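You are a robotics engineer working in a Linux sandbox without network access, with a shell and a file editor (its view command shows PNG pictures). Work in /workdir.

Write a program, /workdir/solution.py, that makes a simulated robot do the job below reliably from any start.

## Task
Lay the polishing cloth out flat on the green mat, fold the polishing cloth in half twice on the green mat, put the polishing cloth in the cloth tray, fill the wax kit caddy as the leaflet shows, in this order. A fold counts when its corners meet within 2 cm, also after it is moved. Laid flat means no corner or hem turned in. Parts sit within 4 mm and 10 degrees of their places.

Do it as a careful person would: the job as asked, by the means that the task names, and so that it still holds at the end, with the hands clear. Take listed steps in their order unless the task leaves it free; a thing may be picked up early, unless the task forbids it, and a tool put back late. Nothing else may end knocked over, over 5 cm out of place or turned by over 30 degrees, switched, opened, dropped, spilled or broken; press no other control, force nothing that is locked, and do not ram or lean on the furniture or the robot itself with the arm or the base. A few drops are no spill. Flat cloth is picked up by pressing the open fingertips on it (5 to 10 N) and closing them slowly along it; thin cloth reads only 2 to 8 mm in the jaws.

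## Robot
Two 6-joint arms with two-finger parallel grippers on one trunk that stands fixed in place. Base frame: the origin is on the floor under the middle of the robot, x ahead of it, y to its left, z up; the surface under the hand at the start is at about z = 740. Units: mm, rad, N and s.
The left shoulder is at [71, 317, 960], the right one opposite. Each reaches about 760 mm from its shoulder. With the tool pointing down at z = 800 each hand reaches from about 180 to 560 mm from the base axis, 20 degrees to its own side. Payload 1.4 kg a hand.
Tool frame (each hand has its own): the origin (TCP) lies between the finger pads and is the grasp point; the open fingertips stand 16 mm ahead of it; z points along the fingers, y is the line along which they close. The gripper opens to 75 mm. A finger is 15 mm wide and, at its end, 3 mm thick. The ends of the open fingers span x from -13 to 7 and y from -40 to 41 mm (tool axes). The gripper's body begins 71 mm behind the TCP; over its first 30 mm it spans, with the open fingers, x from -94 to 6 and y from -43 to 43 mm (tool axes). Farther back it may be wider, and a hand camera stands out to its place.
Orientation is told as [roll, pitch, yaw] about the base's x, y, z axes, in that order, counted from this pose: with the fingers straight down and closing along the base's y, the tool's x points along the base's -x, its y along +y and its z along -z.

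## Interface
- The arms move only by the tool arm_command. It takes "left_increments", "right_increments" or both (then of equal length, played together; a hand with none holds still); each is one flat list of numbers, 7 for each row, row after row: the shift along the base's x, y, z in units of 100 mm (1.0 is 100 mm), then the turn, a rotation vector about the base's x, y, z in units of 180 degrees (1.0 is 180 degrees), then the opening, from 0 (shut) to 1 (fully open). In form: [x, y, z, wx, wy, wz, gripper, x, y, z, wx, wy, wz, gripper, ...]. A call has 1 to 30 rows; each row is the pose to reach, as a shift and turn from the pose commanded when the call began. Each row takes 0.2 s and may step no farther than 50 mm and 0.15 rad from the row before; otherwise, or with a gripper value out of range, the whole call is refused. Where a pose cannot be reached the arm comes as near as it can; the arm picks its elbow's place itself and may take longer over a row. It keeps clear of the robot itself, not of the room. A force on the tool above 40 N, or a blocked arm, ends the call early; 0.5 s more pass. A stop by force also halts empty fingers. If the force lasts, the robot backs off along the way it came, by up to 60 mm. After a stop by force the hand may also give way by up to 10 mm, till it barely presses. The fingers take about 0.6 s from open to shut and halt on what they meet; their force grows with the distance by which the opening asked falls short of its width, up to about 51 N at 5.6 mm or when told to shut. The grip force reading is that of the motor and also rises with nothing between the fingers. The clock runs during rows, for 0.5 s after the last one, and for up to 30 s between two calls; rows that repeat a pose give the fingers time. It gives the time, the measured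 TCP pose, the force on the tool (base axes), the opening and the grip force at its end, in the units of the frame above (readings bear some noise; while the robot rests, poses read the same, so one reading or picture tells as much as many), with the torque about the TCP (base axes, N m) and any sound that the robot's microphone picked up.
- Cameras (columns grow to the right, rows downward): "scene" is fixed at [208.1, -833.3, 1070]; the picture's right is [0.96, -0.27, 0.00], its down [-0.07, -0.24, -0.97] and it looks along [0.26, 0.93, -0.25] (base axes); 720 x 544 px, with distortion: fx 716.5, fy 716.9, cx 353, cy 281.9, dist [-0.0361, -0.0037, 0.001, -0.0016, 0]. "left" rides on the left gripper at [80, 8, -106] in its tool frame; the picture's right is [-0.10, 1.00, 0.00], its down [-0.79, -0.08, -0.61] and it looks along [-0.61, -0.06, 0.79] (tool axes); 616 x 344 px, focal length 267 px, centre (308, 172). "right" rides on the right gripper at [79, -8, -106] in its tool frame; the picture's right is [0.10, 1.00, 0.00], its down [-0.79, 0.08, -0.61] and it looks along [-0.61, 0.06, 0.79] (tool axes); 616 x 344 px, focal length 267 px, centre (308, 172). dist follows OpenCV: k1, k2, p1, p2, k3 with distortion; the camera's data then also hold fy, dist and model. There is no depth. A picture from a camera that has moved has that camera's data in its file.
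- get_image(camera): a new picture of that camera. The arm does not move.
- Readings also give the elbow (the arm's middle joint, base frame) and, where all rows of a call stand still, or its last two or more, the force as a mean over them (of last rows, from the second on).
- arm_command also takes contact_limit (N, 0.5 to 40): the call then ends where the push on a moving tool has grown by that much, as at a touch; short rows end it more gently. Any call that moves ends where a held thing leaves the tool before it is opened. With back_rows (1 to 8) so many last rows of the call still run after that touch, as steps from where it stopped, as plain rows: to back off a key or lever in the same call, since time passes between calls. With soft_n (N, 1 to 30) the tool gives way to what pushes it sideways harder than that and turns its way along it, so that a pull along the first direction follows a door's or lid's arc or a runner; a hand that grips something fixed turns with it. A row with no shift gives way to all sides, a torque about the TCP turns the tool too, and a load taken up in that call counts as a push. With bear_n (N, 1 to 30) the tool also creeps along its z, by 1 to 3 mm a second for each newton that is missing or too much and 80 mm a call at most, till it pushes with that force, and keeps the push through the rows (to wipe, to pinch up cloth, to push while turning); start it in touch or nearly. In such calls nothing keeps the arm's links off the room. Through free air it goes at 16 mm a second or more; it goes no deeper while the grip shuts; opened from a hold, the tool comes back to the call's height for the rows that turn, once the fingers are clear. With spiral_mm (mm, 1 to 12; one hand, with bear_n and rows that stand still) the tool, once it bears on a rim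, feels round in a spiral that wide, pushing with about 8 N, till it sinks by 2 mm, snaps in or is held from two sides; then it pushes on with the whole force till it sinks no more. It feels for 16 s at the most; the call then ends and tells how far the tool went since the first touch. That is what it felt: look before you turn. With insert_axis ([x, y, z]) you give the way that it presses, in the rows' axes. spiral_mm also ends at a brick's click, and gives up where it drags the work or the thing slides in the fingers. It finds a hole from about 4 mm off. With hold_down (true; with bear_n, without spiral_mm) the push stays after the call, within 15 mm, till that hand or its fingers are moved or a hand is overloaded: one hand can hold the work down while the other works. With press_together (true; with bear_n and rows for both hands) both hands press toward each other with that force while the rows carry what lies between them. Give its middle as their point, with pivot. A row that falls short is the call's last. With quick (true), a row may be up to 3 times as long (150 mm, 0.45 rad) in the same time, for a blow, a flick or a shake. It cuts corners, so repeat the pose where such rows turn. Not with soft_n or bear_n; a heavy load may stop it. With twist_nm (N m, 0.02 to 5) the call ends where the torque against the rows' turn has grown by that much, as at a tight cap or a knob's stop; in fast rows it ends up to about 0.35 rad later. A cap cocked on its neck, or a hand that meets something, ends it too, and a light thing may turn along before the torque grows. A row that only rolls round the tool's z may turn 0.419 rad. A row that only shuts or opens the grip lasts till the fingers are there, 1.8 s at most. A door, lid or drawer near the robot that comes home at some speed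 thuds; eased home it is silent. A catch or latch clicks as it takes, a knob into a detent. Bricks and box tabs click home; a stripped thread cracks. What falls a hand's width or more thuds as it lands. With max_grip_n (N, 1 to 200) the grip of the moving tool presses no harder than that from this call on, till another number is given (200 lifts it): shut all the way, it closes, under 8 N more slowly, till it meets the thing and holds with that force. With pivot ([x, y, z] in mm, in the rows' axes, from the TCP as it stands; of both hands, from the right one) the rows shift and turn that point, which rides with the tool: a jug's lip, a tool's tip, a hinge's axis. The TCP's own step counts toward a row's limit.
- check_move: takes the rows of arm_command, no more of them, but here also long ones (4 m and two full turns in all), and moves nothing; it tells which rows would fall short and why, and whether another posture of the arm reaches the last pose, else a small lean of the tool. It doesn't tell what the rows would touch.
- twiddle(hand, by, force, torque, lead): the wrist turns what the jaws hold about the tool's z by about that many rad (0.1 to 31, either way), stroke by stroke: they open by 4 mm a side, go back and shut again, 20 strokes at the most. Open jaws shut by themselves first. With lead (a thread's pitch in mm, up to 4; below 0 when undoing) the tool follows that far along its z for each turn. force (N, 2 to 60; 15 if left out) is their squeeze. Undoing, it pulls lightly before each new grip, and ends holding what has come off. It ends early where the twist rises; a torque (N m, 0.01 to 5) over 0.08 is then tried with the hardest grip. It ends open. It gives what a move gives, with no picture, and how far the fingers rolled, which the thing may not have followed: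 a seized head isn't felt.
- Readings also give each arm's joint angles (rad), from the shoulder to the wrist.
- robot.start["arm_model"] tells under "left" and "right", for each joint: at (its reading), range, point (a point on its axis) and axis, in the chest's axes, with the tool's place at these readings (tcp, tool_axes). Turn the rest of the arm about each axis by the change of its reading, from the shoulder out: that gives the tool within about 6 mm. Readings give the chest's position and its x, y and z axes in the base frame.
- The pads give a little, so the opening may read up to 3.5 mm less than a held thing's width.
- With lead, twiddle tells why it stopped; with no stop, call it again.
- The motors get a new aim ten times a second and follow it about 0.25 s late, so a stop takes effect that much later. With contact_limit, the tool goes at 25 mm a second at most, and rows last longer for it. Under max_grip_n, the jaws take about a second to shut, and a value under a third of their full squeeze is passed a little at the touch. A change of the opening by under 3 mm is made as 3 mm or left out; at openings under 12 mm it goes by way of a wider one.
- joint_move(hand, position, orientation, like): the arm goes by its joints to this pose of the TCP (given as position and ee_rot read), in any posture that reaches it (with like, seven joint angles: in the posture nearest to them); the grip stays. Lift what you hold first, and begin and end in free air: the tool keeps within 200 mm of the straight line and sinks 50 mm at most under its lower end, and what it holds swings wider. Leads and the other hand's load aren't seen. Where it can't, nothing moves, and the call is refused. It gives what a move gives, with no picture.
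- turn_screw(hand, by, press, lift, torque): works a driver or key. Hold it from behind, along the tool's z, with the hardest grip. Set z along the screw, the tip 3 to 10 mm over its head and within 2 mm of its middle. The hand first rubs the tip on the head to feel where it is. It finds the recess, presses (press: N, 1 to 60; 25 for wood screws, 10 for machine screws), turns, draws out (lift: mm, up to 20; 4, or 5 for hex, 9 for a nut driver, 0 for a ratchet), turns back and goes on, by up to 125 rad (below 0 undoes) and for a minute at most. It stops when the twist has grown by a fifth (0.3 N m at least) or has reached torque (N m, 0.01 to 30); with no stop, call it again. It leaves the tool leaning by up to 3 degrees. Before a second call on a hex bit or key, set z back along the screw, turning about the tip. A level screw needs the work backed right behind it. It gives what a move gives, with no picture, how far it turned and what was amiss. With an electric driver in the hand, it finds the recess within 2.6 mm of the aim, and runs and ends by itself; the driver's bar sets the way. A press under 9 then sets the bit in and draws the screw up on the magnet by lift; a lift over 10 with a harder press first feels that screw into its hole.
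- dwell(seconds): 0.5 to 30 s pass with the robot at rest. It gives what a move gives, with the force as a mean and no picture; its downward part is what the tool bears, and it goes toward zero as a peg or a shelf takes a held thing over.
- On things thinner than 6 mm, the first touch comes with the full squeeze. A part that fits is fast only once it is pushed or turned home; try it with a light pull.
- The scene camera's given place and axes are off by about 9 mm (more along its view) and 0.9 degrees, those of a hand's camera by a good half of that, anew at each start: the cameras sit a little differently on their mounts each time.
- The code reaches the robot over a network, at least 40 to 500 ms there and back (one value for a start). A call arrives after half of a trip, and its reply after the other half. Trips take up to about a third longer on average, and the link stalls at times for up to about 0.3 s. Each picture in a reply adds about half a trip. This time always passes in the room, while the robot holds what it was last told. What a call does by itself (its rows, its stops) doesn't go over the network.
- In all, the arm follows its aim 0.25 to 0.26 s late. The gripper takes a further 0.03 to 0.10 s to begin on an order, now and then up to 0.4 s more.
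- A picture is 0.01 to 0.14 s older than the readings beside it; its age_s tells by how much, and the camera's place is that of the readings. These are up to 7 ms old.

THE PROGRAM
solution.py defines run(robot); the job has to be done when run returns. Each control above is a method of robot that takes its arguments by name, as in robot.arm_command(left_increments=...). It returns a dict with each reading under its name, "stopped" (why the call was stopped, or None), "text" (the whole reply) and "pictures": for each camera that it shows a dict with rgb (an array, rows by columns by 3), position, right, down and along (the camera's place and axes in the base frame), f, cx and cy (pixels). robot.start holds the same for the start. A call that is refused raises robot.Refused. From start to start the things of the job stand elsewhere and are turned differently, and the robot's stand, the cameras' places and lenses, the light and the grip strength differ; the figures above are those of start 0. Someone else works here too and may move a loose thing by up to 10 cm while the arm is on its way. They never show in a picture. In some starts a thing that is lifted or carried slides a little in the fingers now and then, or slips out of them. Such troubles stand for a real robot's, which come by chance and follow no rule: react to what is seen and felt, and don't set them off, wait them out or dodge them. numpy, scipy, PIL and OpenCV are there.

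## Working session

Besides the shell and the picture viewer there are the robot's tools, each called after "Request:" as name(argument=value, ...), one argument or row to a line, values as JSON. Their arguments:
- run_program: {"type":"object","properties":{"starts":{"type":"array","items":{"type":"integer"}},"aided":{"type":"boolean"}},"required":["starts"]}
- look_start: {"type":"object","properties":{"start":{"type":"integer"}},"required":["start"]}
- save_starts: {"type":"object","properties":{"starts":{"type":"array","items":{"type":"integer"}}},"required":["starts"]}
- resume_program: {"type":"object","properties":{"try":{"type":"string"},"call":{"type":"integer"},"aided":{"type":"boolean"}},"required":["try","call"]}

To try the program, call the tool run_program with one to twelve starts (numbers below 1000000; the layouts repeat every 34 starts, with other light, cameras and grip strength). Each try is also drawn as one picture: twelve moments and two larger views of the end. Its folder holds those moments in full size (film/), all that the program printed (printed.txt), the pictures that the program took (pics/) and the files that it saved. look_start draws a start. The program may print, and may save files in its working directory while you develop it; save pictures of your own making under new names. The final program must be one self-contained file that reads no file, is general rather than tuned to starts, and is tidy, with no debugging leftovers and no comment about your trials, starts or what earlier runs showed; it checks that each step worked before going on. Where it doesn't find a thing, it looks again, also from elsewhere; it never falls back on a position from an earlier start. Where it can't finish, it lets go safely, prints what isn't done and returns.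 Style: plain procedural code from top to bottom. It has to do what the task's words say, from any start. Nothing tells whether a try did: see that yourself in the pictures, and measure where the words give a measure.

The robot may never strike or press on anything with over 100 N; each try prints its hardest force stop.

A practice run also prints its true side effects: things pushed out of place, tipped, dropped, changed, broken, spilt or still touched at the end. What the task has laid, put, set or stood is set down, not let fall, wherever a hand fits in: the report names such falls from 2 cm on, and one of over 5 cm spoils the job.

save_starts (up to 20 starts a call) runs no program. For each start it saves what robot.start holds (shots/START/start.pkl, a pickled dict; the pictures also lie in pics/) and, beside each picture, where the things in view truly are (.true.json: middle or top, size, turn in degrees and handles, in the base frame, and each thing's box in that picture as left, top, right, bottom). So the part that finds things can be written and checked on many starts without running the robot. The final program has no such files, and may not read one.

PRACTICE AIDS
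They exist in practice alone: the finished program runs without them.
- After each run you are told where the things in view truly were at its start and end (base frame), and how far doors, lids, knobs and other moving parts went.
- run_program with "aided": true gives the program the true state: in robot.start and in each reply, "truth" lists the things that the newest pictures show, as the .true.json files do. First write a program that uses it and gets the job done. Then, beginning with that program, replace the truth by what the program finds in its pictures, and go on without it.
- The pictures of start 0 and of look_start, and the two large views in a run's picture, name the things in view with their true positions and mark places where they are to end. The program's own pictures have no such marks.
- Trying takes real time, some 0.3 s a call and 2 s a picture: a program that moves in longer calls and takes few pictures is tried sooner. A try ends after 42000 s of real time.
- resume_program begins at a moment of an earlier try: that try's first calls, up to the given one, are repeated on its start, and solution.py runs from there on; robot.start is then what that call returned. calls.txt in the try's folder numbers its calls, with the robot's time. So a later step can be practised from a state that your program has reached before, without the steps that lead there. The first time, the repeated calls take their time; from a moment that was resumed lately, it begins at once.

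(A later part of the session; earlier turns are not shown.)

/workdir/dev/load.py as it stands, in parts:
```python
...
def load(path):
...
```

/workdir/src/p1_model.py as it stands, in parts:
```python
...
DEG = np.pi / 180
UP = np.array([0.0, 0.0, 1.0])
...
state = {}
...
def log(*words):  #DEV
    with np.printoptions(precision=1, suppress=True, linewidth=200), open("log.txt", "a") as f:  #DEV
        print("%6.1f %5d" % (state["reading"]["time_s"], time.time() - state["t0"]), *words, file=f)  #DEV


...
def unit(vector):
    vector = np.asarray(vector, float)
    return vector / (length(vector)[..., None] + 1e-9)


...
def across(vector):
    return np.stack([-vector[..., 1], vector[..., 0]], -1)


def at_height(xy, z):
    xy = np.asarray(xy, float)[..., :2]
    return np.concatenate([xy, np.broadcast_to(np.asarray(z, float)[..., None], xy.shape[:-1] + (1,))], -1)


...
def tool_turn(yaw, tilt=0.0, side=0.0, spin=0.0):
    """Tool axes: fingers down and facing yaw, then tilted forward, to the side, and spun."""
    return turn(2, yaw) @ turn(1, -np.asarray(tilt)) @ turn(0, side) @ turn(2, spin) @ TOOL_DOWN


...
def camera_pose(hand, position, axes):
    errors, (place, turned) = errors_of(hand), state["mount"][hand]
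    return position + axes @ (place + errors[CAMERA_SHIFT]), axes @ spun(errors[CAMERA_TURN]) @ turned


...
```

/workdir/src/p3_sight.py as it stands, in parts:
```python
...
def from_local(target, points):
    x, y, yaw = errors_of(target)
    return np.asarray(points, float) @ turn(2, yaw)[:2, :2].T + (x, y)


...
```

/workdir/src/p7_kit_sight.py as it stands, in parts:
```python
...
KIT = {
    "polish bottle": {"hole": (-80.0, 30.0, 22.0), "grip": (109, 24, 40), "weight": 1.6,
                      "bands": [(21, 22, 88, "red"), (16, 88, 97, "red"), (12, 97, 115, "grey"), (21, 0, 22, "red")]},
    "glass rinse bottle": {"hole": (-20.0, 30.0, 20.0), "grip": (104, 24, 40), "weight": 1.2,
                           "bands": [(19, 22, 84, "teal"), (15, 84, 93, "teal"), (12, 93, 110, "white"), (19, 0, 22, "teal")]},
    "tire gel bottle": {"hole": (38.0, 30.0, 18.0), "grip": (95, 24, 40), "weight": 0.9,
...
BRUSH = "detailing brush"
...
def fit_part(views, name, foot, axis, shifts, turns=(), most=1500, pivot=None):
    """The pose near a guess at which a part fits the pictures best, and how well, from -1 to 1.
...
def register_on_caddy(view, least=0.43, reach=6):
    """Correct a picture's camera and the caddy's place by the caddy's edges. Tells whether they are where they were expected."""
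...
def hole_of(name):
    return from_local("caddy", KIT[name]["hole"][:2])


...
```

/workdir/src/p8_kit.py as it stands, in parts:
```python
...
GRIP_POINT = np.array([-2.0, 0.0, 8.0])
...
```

View /workdir/view/m.png

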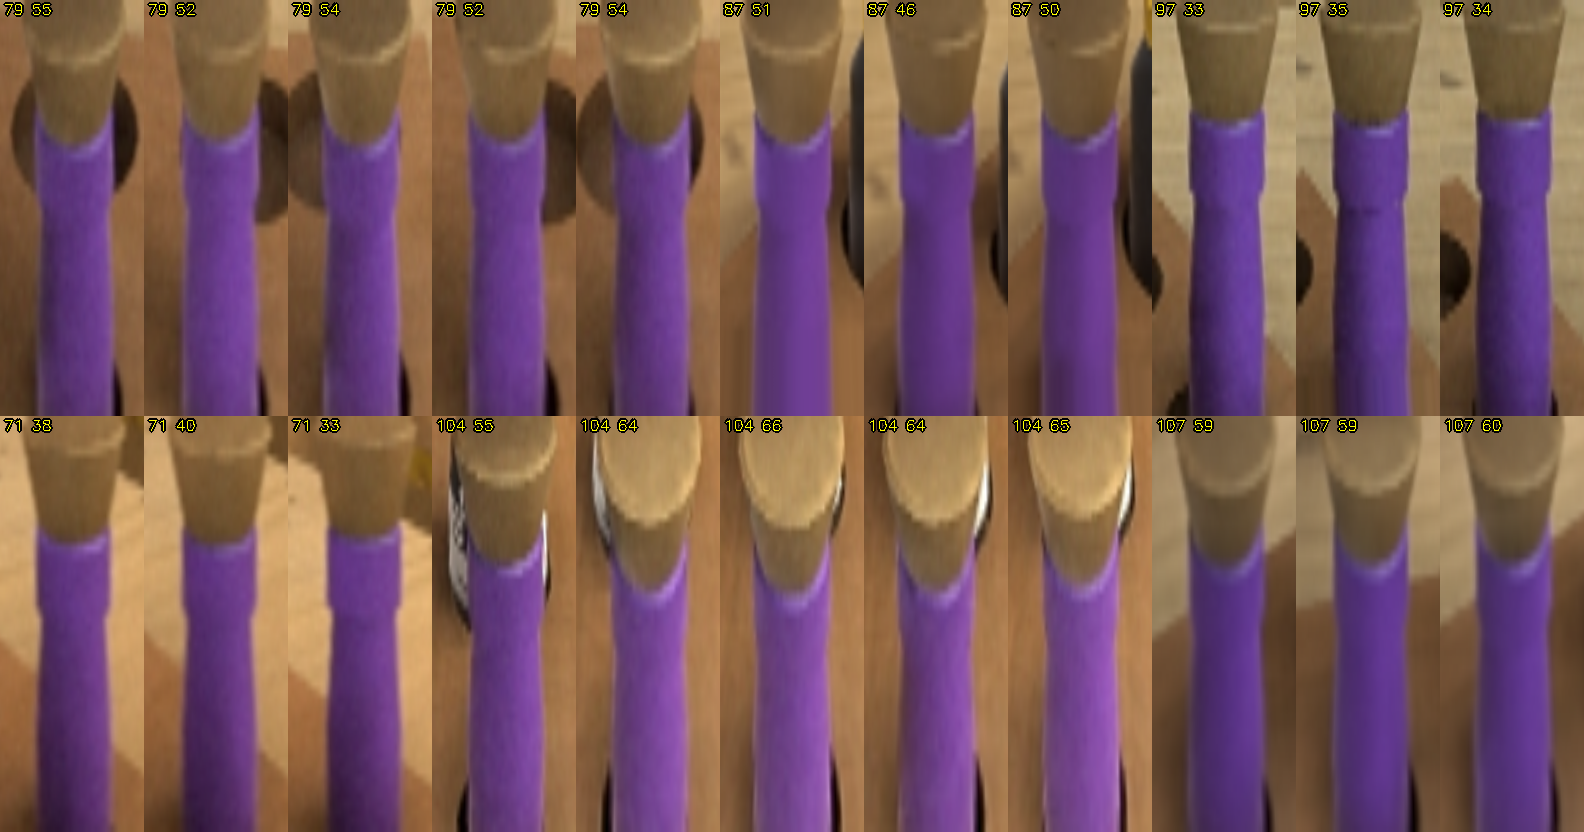

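```bash
cd /workdir/dev; cat > t44.py <<'EOF'
from load import *
import re
S.log=lambda *w:None
old=list(KIT[BRUSH]['bands'])
new=[(9.0,26,55,'purple'),(8.6,55,67,'purple'),(8.1,67,78,'purple'),(9.1,78,100,'purple'),(8.9,100,106,None),(10.2,106,112,None),(11.4,112,119,None),(12.6,119,125,None),(8.6,14,26,'purple'),(7.6,0,14,'purple')]
def tool_of(v):
    tool=v["axes"]@camera_pose("left",np.zeros(3),np.eye(3))[1].T
    return v["place"]-camera_pose("left",np.zeros(3),tool)[0],tool
res={}
for s in map(int,sys.argv[1:]):
    V=load(f'036_start{s}'); L=open(f'/workdir/runs/036_start{s}/log.txt').read().splitlines()
    seen=None; held=[]; pic=None
    for i,l in enumerate(L):
        m=re.search(r'picture (\d+)',l)
        if m: pic=int(m[1])
        if 'SEEN detail' in l: seen=pic; held=[]
        if 'GRIPPED detail' in l:
            pass
        if 'HELD detail' in l and pic not in held: held.append(pic)
        if 'BALANCE then' in l:
            m=re.search(r"picture (\d+) left MB \d+ \('BRUSH', \[(\S+), (\S+)\], \[(\S+), (\S+)\], 'tilt', (\d+)",L[i+1])
            if not m: continue
            v=V[int(m[1])-1]; est=state['estimate'].copy(),state['doubt'].copy()
            state['doubt'][63:66,63:66]+=np.diag([9,9,.0003]); state['parts'].pop(BRUSH,0)
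            ok=register_on_caddy(v); hole=hole_of(BRUSH); true=from_local('caddy',np.array([88+float(m[2]),30+float(m[3])])); state['estimate'],state['doubt']=est
            pos,tool=tool_of(v); fw=unit(hole-v['place'][:2]); B=np.array([fw,across(fw)])
            line=f"{s} {m[1]} reg {int(ok)} tilt {np.arccos(-tool[2,2])/DEG:.0f} lean {m[6]} true {B@(true-hole)}"
            for nm,b in (('old',old),('new',new)):
                KIT[BRUSH]['bands']=b; state['seated']=[BRUSH]
                z=(float(m[4])+float(m[5]))/2-63
                f,a,mt=fit_part([v],BRUSH,at_height(hole,748),UP,2.5*np.eye(3)[:2],0.04*np.eye(3)[:2],pivot=62)
                mid=f+62.5*a
                line+=f" | {nm} mid err {B@(mid[:2]-true)} lean {B@a[:2]/DEG} m {mt:.2f}"
                if ok: res.setdefault(nm,[]).append(B@(mid[:2]-true))
            print(line)
for k,r in res.items(): print(k,np.mean(r,0),np.std(r,0))
EOF
python3 t44.py 79 87 96 97 71 104 107 109 116 122 2>&1 | grep -v Warn
```

```text
79 25 reg 1 tilt 38 lean 4 true [-6.2 -1.2] | old mid err [3.8 0.5] lean [-0.   0.5] m 0.90 | new mid err [4.2 0.5] lean [1.3 0.2] m 0.84
79 32 reg 1 tilt 23 lean 4 true [-5.7 -0.5] | old mid err [2.7 0.9] lean [0.5 0.9] m 0.87 | new mid err [0.4 1. ] lean [-1.   0.9] m 0.87
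79 39 reg 1 tilt 21 lean 1 true [-4.4 -2.9] | old mid err [2.5 1.4] lean [ 2.2 -0.1] m 0.88 | new mid err [1.2 1.3] lean [ 0.2 -0.2] m 0.88
79 45 reg 1 tilt 23 lean 2 true [-2.6 -0.8] | old mid err [2.1 0.8] lean [ 1.1 -0.6] m 0.88 | new mid err [0.2 0.9] lean [-0.1 -0.5] m 0.87
87 24 reg 1 tilt 51 lean 8 true [-2.6 -0.3] | old mid err [ 0.4 -0.6] lean [-1.7  0.1] m 0.90 | new mid err [-2.2 -0.6] lean [-1.9  0. ] m 0.89
87 35 reg 1 tilt 47 lean 14 true [-8.6  0.4] | old mid err [ 2.7 -1.2] lean [-1.6 -0.3] m 0.79 | new mid err [ 2.9 -1.2] lean [-1.3 -0.5] m 0.78
87 45 reg 1 tilt 36 lean 5 true [-9.9 -0.3] | old mid err [7.3 0.2] lean [3.6 0. ] m 0.90 | new mid err [4.7 0.1] lean [2.3 0.1] m 0.89
87 55 reg 1 tilt 30 lean 2 true [-1.3  0.3] | old mid err [1.  0.2] lean [2.2 0.9] m 0.89 | new mid err [-0.8  0.3] lean [0.6 1. ] m 0.89
87 61 reg 1 tilt 30 lean 2 true [-2.3  0.6] | old mid err [2.3 0.2] lean [ 2.  -0.2] m 0.89 | new mid err [0.7 0.3] lean [-0.3  0.1] m 0.88
96 30 reg 0 tilt 61 lean 2 true [ 0.3 -1.3] | old mid err [1.4 1.3] lean [ 2.9 -0.5] m 0.87 | new mid err [0.4 1.3] lean [ 1.1 -0.6] m 0.88
96 38 reg 0 tilt 23 lean 2 true [-3.1 -3.5] | old mid err [2.1 2. ] lean [2.2 0.4] m 0.86 | new mid err [0.5 2.1] lean [0.5 0.3] m 0.87
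96 47 reg 0 tilt 22 lean 2 true [-2.8 -1.3] | old mid err [1.7 1.3] lean [2.5 0.3] m 0.86 | new mid err [0.7 1.3] lean [1.4 0. ] m 0.84
97 26 reg 0 tilt 61 lean 6 true [-2.  2.] | old mid err [-1.1 -1. ] lean [3.2 1. ] m 0.86 | new mid err [-0.1 -0.8] lean [2.  0.7] m 0.87
97 36 reg 1 tilt 42 lean 5 true [3.6 1.8] | old mid err [ 2.2 -0.1] lean [ 3.  -2.2] m 0.88 | new mid err [ 1.5 -0.2] lean [ 4.3 -2.1] m 0.88
97 45 reg 1 tilt 42 lean 6 true [-3.  -1.4] | old mid err [1.9 0.7] lean [-0.1  1.2] m 0.86 | new mid err [0.7 0.4] lean [-1.7  2.2] m 0.88
97 56 reg 1 tilt 43 lean 2 true [-4.8 -0.1] | old mid err [5.8 0.5] lean [ 0.9 -0.7] m 0.89 | new mid err [3.5 0.5] lean [-0.6 -0.5] m 0.88
97 64 reg 1 tilt 45 lean 3 true [-2.9 -0.4] | old mid err [1.9 0.6] lean [2.2 0.2] m 0.89 | new mid err [0.4 0.5] lean [1.1 0.1] m 0.89
71 26 reg 1 tilt 37 lean 2 true [ 1.4 -1.7] | old mid err [0.  0.6] lean [ 4.7 -0.4] m 0.87 | new mid err [-0.7  0.6] lean [ 2.2 -0.1] m 0.88
71 35 reg 1 tilt 48 lean 5 true [-0.1  1.8] | old mid err [0.9 0.5] lean [ 0.9 -0.5] m 0.89 | new mid err [-0.9  0.3] lean [ 1.1 -0.6] m 0.88
71 45 reg 1 tilt 49 lean 6 true [-2.5 -1.5] | old mid err [0.2 0.7] lean [1.5 3.5] m 0.89 | new mid err [0.2 0.6] lean [-0.7  3.3] m 0.88
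71 54 reg 1 tilt 38 lean 7 true [-3.4 -1.6] | old mid err [1.2 0.8] lean [-0.6 -0.8] m 0.89 | new mid err [-0.3  0.6] lean [-2.2 -1.1] m 0.90
71 63 reg 1 tilt 39 lean 8 true [-4.4  0.3] | old mid err [3.2 0.8] lean [-0.5 -0.5] m 0.84 | new mid err [3.1 0.7] lean [-0.1 -0.5] m 0.82
71 72 reg 1 tilt 40 lean 10 true [-5.8  0.1] | old mid err [3.5 0.6] lean [-0.6 -0.6] m 0.80 | new mid err [-0.1  0.6] lean [-5.  -0.8] m 0.83
71 82 reg 1 tilt 35 lean 6 true [-8.8  1. ] | old mid err [4.8 0.5] lean [-1.9 -0. ] m 0.88 | new mid err [3.3 0.4] lean [-2.1  0.1] m 0.85
104 24 reg 1 tilt 21 lean 1 true [-2.5  1.3] | old mid err [ 1.8 -0.6] lean [ 0.5 -0.6] m 0.68 | new mid err [ 1.7 -0.2] lean [ 0.7 -0.6] m 0.68
104 30 reg 1 tilt 7 lean 1 true [-3.7 -1.4] | old mid err [2.  0.6] lean [1.1 0.1] m 0.75 | new mid err [1.5 0.4] lean [ 1.  -0.1] m 0.75
104 37 reg 1 tilt 7 lean 1 true [-3.3 -0.6] | old mid err [ 1.3 -0.1] lean [1.3 0.2] m 0.74 | new mid err [ 0.7 -0. ] lean [ 1.3 -0. ] m 0.73
107 26 reg 1 tilt 38 lean 3 true [-4.3 -1.1] | old mid err [2.5 0.4] lean [1.9 0.1] m 0.90 | new mid err [1.3 0.1] lean [-0.1  0.6] m 0.89
107 32 reg 1 tilt 16 lean 2 true [-4.3 -1.2] | old mid err [3.7 0.6] lean [0.5 0.8] m 0.86 | new mid err [1.9 0.6] lean [-1.2  0.6] m 0.87
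107 38 reg 1 tilt 16 lean 2 true [-3.1 -0.7] | old mid err [ 2.9 -0. ] lean [ 1.3 -1.2] m 0.86 | new mid err [1. 0.] lean [-0.7 -1.1] m 0.86
109 27 reg 1 tilt 53 lean 4 true [-2.4  0.8] | old mid err [ 2.3 -0.4] lean [ 0.8 -0.4] m 0.89 | new mid err [ 2.1 -0.4] lean [-0.2 -0.4] m 0.89
109 33 reg 1 tilt 22 lean 2 true [-4.7 -0.9] | old mid err [2.3 0.7] lean [0.7 0. ] m 0.88 | new mid err [0.6 0.4] lean [-1.1 -0.4] m 0.89
109 40 reg 1 tilt 23 lean 1 true [-3.7 -1. ] | old mid err [3.2 0.7] lean [ 1.8 -0. ] m 0.88 | new mid err [1.3 0.3] lean [ 0.1 -0.1] m 0.88
116 28 reg 1 tilt 53 lean 3 true [-1.5 -0.4] | old mid err [ 5.  -0.3] lean [ 3.7 -1.5] m 0.63 | new mid err [ 3.9 -0.5] lean [ 3.5 -1.2] m 0.63
116 35 reg 1 tilt 8 lean 1 true [-4.6 -0. ] | old mid err [ 2.8 -0.2] lean [ 1.8 -0.7] m 0.81 | new mid err [ 0.9 -0. ] lean [-0.3 -0.4] m 0.82
116 41 reg 1 tilt 8 lean 2 true [-3.6  0.1] | old mid err [ 3. -0.] lean [ 1.7 -0. ] m 0.82 | new mid err [1.3 0. ] lean [-0.1  0.1] m 0.82
122 26 reg 0 tilt 65 lean 2 true [ 0.7 -1.2] | old mid err [-0.8  1.3] lean [-0.   0.3] m 0.88 | new mid err [-0.6  1.1] lean [-0.  -0.1] m 0.87
122 34 reg 0 tilt 39 lean 3 true [-5.1  0. ] | old mid err [1.5 0.7] lean [ 1.6 -2.3] m 0.90 | new mid err [0.5 0.8] lean [ 0.4 -2. ] m 0.88
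122 42 reg 0 tilt 38 lean 1 true [ 1.1 -0.9] | old mid err [0.5 0.3] lean [ 6.6 -0.3] m 0.89 | new mid err [-0.5  0.1] lean [5.2 0.3] m 0.90
old [2.6 0.3] [1.6 0.5]
new [1.2 0.3] [1.6 0.5]
```

```bash
cd /workdir/dev; cat > t45.py <<'EOF'
from load import *
import re
out=[]
S.log=lambda *w:out.append(w)
new=[(9.0,26,55,'purple'),(8.6,55,67,'purple'),(8.1,67,78,'purple'),(9.1,78,100,'purple'),(8.9,100,106,None),(10.2,106,112,None),(11.4,112,119,None),(12.6,119,125,None),(8.6,14,26,'purple'),(7.6,0,14,'purple')]
KIT[BRUSH]['bands']=new
def tool_of(v):
    tool=v["axes"]@camera_pose("left",np.zeros(3),np.eye(3))[1].T
    return v["place"]-camera_pose("left",np.zeros(3),tool)[0],tool
for s in map(int,sys.argv[1:]):
    V=load(f'036_start{s}'); L=open(f'/workdir/runs/036_start{s}/log.txt').read().splitlines()
    pic=None; done=set(); state['seated']=[]; state['parts']={}; n=0
    for i,l in enumerate(L):
        m=re.search(r'picture (\d+)',l)
        if m: pic=int(m[1]); pl=l
        if 'GRIP detail' in l and 'tilt' in l: tilt=int(re.search(r"'tilt', (-?\d+)",l)[1]); tilt=round(tilt/7)*7
        if 'GRIPPED detail' in l:
            n+=1
            if n>1: break
            off=np.array(re.search(r'off \[(.*)\]',l)[1].split(),float); axis=tool_turn(0.,tilt*DEG)[2]; foot=(GRIP_POINT-115*axis-off)*(1,0,1); sunk=''
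            print(s,'tilt',tilt)
        if 'SINK detail' in l: sunk='*'
        if 'HELD detail' in l and pic not in done:
            done.add(pic); v=V[pic-1]; pos,tool=tool_of(v); ahead=np.cross((0,1,0),axis)
            tr=re.search(r"'tilt', (\d+)",pl); line=f'  {pic}{sunk} true tilt {tr[1] if tr else "-"} rigid {np.arccos((tool@axis)[2])/DEG:.0f}'
            for al in (3,0.1):
                f,a,mt=fit_part([v],BRUSH,pos+tool@foot,tool@axis,np.array([al*axis,2*ahead,(0,1,0)])@tool.T,np.array([(0,3,0),ahead])@tool.T*DEG)
                f,a=(f-pos)@tool,a@tool; top=f+115*a-foot-115*axis
                line+=f' | top ahead {top@ahead:.1f} along {top@axis:.1f} turn {np.cross(axis,a)[1]/DEG:.1f}'
            print(line)
EOF
python3 t45.py 68 79 87 96 97 71 104 107 109 112 116 122 2>&1 | grep -v Warn
```

```text
68 tilt 56
  25 true tilt - rigid 0 | top ahead -0.2 along -0.6 turn 1.1 | top ahead -0.6 along -0.0 turn 0.8
  26 true tilt 0 rigid 1 | top ahead -0.7 along -0.9 turn 0.8 | top ahead -1.1 along -0.0 turn -0.3
  27 true tilt - rigid 82 | top ahead -2.3 along -0.7 turn 1.5 | top ahead -1.8 along -0.0 turn 1.6
  28 true tilt 0 rigid 1 | top ahead -0.5 along -0.9 turn 1.4 | top ahead -1.0 along -0.0 turn -0.6
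  29* true tilt 2 rigid 1 | top ahead 0.7 along 1.1 turn -25.0 | top ahead 7.1 along -0.0 turn -20.4
79 tilt 35
  22 true tilt - rigid 1 | top ahead 0.0 along 1.6 turn -0.4 | top ahead 2.4 along 0.1 turn 3.0
  23 true tilt 2 rigid 2 | top ahead -1.3 along 2.2 turn 0.5 | top ahead 3.5 along -0.1 turn 3.0
  24* true tilt 4 rigid 3 | top ahead -2.2 along 2.6 turn -4.2 | top ahead 2.9 along 0.0 turn -2.6
87 tilt 42
  21 true tilt - rigid 1 | top ahead 1.8 along 2.6 turn 2.1 | top ahead 5.5 along 0.0 turn 4.4
  22 true tilt 3 rigid 3 | top ahead -2.8 along 4.3 turn 1.0 | top ahead 5.3 along -0.0 turn 6.0
  23* true tilt 8 rigid 8 | top ahead -0.3 along 2.3 turn 4.7 | top ahead 2.5 along 0.0 turn 5.2
96 tilt 63
  25 true tilt - rigid 1 | top ahead 2.1 along 1.8 turn -3.9 | top ahead 2.0 along 0.0 turn -1.6
  26 true tilt 3 rigid 3 | top ahead 3.4 along 2.2 turn -4.6 | top ahead 1.5 along 0.0 turn -1.8
  27 true tilt - rigid 85 | top ahead 2.2 along 1.7 turn -4.6 | top ahead 1.8 along 0.0 turn -1.2
  28 true tilt 4 rigid 4 | top ahead 2.2 along 2.0 turn -4.7 | top ahead 3.1 along -0.0 turn -3.8
  29* true tilt 2 rigid 3 | top ahead 3.6 along 2.1 turn -4.7 | top ahead 4.1 along 0.1 turn -3.5
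97 tilt 56
  21 true tilt - rigid 1 | top ahead -2.1 along 0.9 turn -0.1 | top ahead -1.3 along -0.0 turn 5.6
  22 true tilt 4 rigid 4 | top ahead -1.2 along 0.8 turn 2.8 | top ahead 0.4 along 0.0 turn 3.3
  23 true tilt - rigid 78 | top ahead -1.8 along -0.1 turn 4.4 | top ahead -3.9 along 0.0 turn 5.9
  24 true tilt 4 rigid 5 | top ahead -2.1 along 0.9 turn 1.6 | top ahead -0.6 along 0.0 turn 4.3
  25* true tilt 8 rigid 4 | top ahead -1.8 along 0.9 turn 1.6 | top ahead -2.0 along 0.0 turn 3.6
71 tilt 35
  21 true tilt - rigid 0 | top ahead -2.9 along -0.5 turn 4.1 | top ahead -3.9 along -0.0 turn 3.6
  22 true tilt 5 rigid 4 | top ahead -3.9 along -0.1 turn -0.7 | top ahead -3.8 along -0.1 turn -0.2
  23 true tilt - rigid 50 | top ahead -3.2 along -1.0 turn 0.5 | top ahead -4.7 along -0.1 turn -0.4
  24 true tilt 2 rigid 2 | top ahead -3.3 along -0.4 turn -0.4 | top ahead -3.8 along -0.1 turn -0.2
  25* true tilt 3 rigid 2 | top ahead -1.9 along -0.8 turn -0.6 | top ahead -2.9 along -0.1 turn -0.5
104 tilt 21
  21 true tilt - rigid 1 | top ahead -1.3 along 5.7 turn -1.1 | top ahead 4.9 along 0.0 turn 0.5
  22 true tilt 1 rigid 0 | top ahead -0.4 along 4.7 turn -0.5 | top ahead 5.2 along 0.0 turn 1.0
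  23* true tilt 1 rigid 1 | top ahead 0.0 along 4.3 turn -2.9 | top ahead 4.9 along -0.0 turn -1.6
107 tilt 35
  21 true tilt - rigid 1 | top ahead -0.4 along 1.3 turn -1.3 | top ahead -0.1 along 0.0 turn -2.1
  22 true tilt 1 rigid 1 | top ahead -0.4 along 1.4 turn -0.9 | top ahead 0.1 along 0.0 turn -2.0
  23 true tilt - rigid 52 | top ahead -1.4 along 2.0 turn -0.3 | top ahead 0.1 along 0.0 turn 0.5
  24 true tilt 3 rigid 3 | top ahead -0.6 along 1.3 turn -1.2 | top ahead 0.2 along -0.0 turn -2.6
  25* true tilt 3 rigid 3 | top ahead -1.9 along 2.4 turn 4.1 | top ahead 0.8 along -0.1 turn 6.4
109 tilt 49
  22 true tilt - rigid 1 | top ahead -2.3 along 0.5 turn 1.9 | top ahead -0.2 along 0.0 turn 1.2
  23 true tilt 2 rigid 3 | top ahead -0.9 along 0.3 turn 0.7 | top ahead -0.3 along -0.0 turn 1.7
  24 true tilt - rigid 61 | top ahead -1.4 along -0.1 turn 0.2 | top ahead -1.2 along -0.0 turn 0.8
  25 true tilt 3 rigid 4 | top ahead -1.6 along 0.3 turn 0.4 | top ahead -0.2 along 0.0 turn 1.8
  26* true tilt 4 rigid 4 | top ahead -0.8 along 0.0 turn 2.2 | top ahead -0.9 along 0.0 turn 2.8
112 tilt 63
  23 true tilt - rigid 1 | top ahead -1.8 along 1.8 turn 3.6 | top ahead -0.0 along 0.0 turn 6.8
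  24 true tilt 7 rigid 8 | top ahead -1.4 along 2.0 turn 3.1 | top ahead -1.4 along -0.0 turn 3.8
  25 true tilt - rigid 98 | top ahead -2.6 along 1.1 turn 4.3 | top ahead -3.6 along -0.0 turn 6.6
  26 true tilt 9 rigid 9 | top ahead -2.0 along 2.1 turn 2.9 | top ahead 0.4 along -0.0 turn 6.9
  27* true tilt 8 rigid 8 | top ahead -1.7 along 2.1 turn 2.8 | top ahead -1.3 along -0.0 turn 3.7
  28* true tilt 8 rigid 8 | top ahead -2.2 along 2.0 turn 2.9 | top ahead -1.6 along -0.1 turn 3.8
  29* true tilt 10 rigid 9 | top ahead -0.6 along 2.0 turn 1.2 | top ahead 0.0 along -0.0 turn 2.2
116 tilt 56
  23 true tilt - rigid 1 | top ahead -2.0 along -1.1 turn 2.2 | top ahead -2.5 along -0.1 turn 1.8
  24 true tilt 1 rigid 1 | top ahead -2.0 along -1.1 turn 2.2 | top ahead -2.1 along -0.1 turn 1.6
  25 true tilt - rigid 78 | top ahead -1.9 along -1.4 turn 2.7 | top ahead -3.3 along -0.1 turn 1.4
  26 true tilt 4 rigid 5 | top ahead -2.3 along -1.3 turn 3.2 | top ahead -2.5 along -0.1 turn 2.1
  27* true tilt 3 rigid 3 | top ahead -1.3 along -0.9 turn -0.5 | top ahead -1.9 along 0.0 turn -2.1
122 tilt 63
  21 true tilt - rigid 0 | top ahead -1.4 along 2.1 turn 1.6 | top ahead -1.7 along -0.0 turn 1.8
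  22 true tilt 2 rigid 1 | top ahead -2.3 along 1.3 turn 2.0 | top ahead -1.8 along -0.0 turn 2.7
  23 true tilt - rigid 86 | top ahead -2.0 along 1.5 turn 2.3 | top ahead -1.5 along -0.0 turn 3.0
  24 true tilt 2 rigid 2 | top ahead -1.4 along 1.4 turn 2.1 | top ahead -2.3 along -0.1 turn 1.9
  25* true tilt 2 rigid 1 | top ahead -1.3 along 1.8 turn 1.4 | top ahead -1.6 along -0.1 turn 2.2
```

```bash
cd /workdir; ls; wc -l src/p*.py; ls dev | head -100; cat /tmp/ed.py
```

```text
__pycache__
dev
pics
runs
shots
solution.py
src
start0
view
   254 src/p1_model.py
   408 src/p2_motion.py
   358 src/p3_sight.py
   139 src/p4_cloth_sight.py
   448 src/p5_cloth.py
   329 src/p6_fold.py
   414 src/p7_kit_sight.py
   332 src/p8_kit.py
  2682 total
brsum.py
build.py
cal1.py
cal2.py
cal3.py
e0.py
e1.py
e10.py
e11.py
e12.py
e13.py
e14.py
e15.py
e16.py
e17.py
e18.py
e19.py
e2.py
e20.py
e21.py
e22.py
e23.py
e3.py
e4.py
e5.py
e6.py
e7.py
e8.py
e9.py
fake.py
fric.py
g1.py
g2.py
kin.py
kp.py
lg.sh
lib0.py
lib1.py
load.py
mk.sh
mkresume.py
mont.py
old
old_p5_run008.py
prof.py
src_before_017
sumlog.sh
summary.py
summary2.py
t1.py
t10.py
t11.py
t12.py
t13.py
t14.py
t15.py
t16.py
t17.py
t18.py
t19.py
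t2.py
t20.py
t21.py
t22.py
t23.py
t24.py
t25.py
t26.py
t27.py
t28.py
t29.py
t3.py
t30.py
t31.py
t32.py
t33.py
t34.py
t35.py
t36.py
t37.py
t38.py
t39.py
t4.py
t40.py
t41.py
t42.py
t43.py
t44.py
t45.py
t5.py
t6.py
t7.py
t8.py
t9.py
tips.py
v1.py
v10.py
v11.py
v12.py
v13.py
def sub(path, old, new, count=1):
    s=open(path).read(); assert old in s, (path, old[:70]); open(path,'w').write(s.replace(old,new,count))
def cut(path, start, end, new):
    s=open(path).read(); i=s.index(start); j=len(s) if end is None else s.index(end,i+1); open(path,'w').write(s[:i]+new+s[j:])
P1,P2,P3,P4,P5,P6,P7,P8,P9=['/workdir/src/'+n for n in ('p1_model.py','p2_motion.py','p3_sight.py','p4_cloth_sight.py','p5_cloth.py','p6_fold.py','p7_kit_sight.py','p8_kit.py','p9_job.py')]
```

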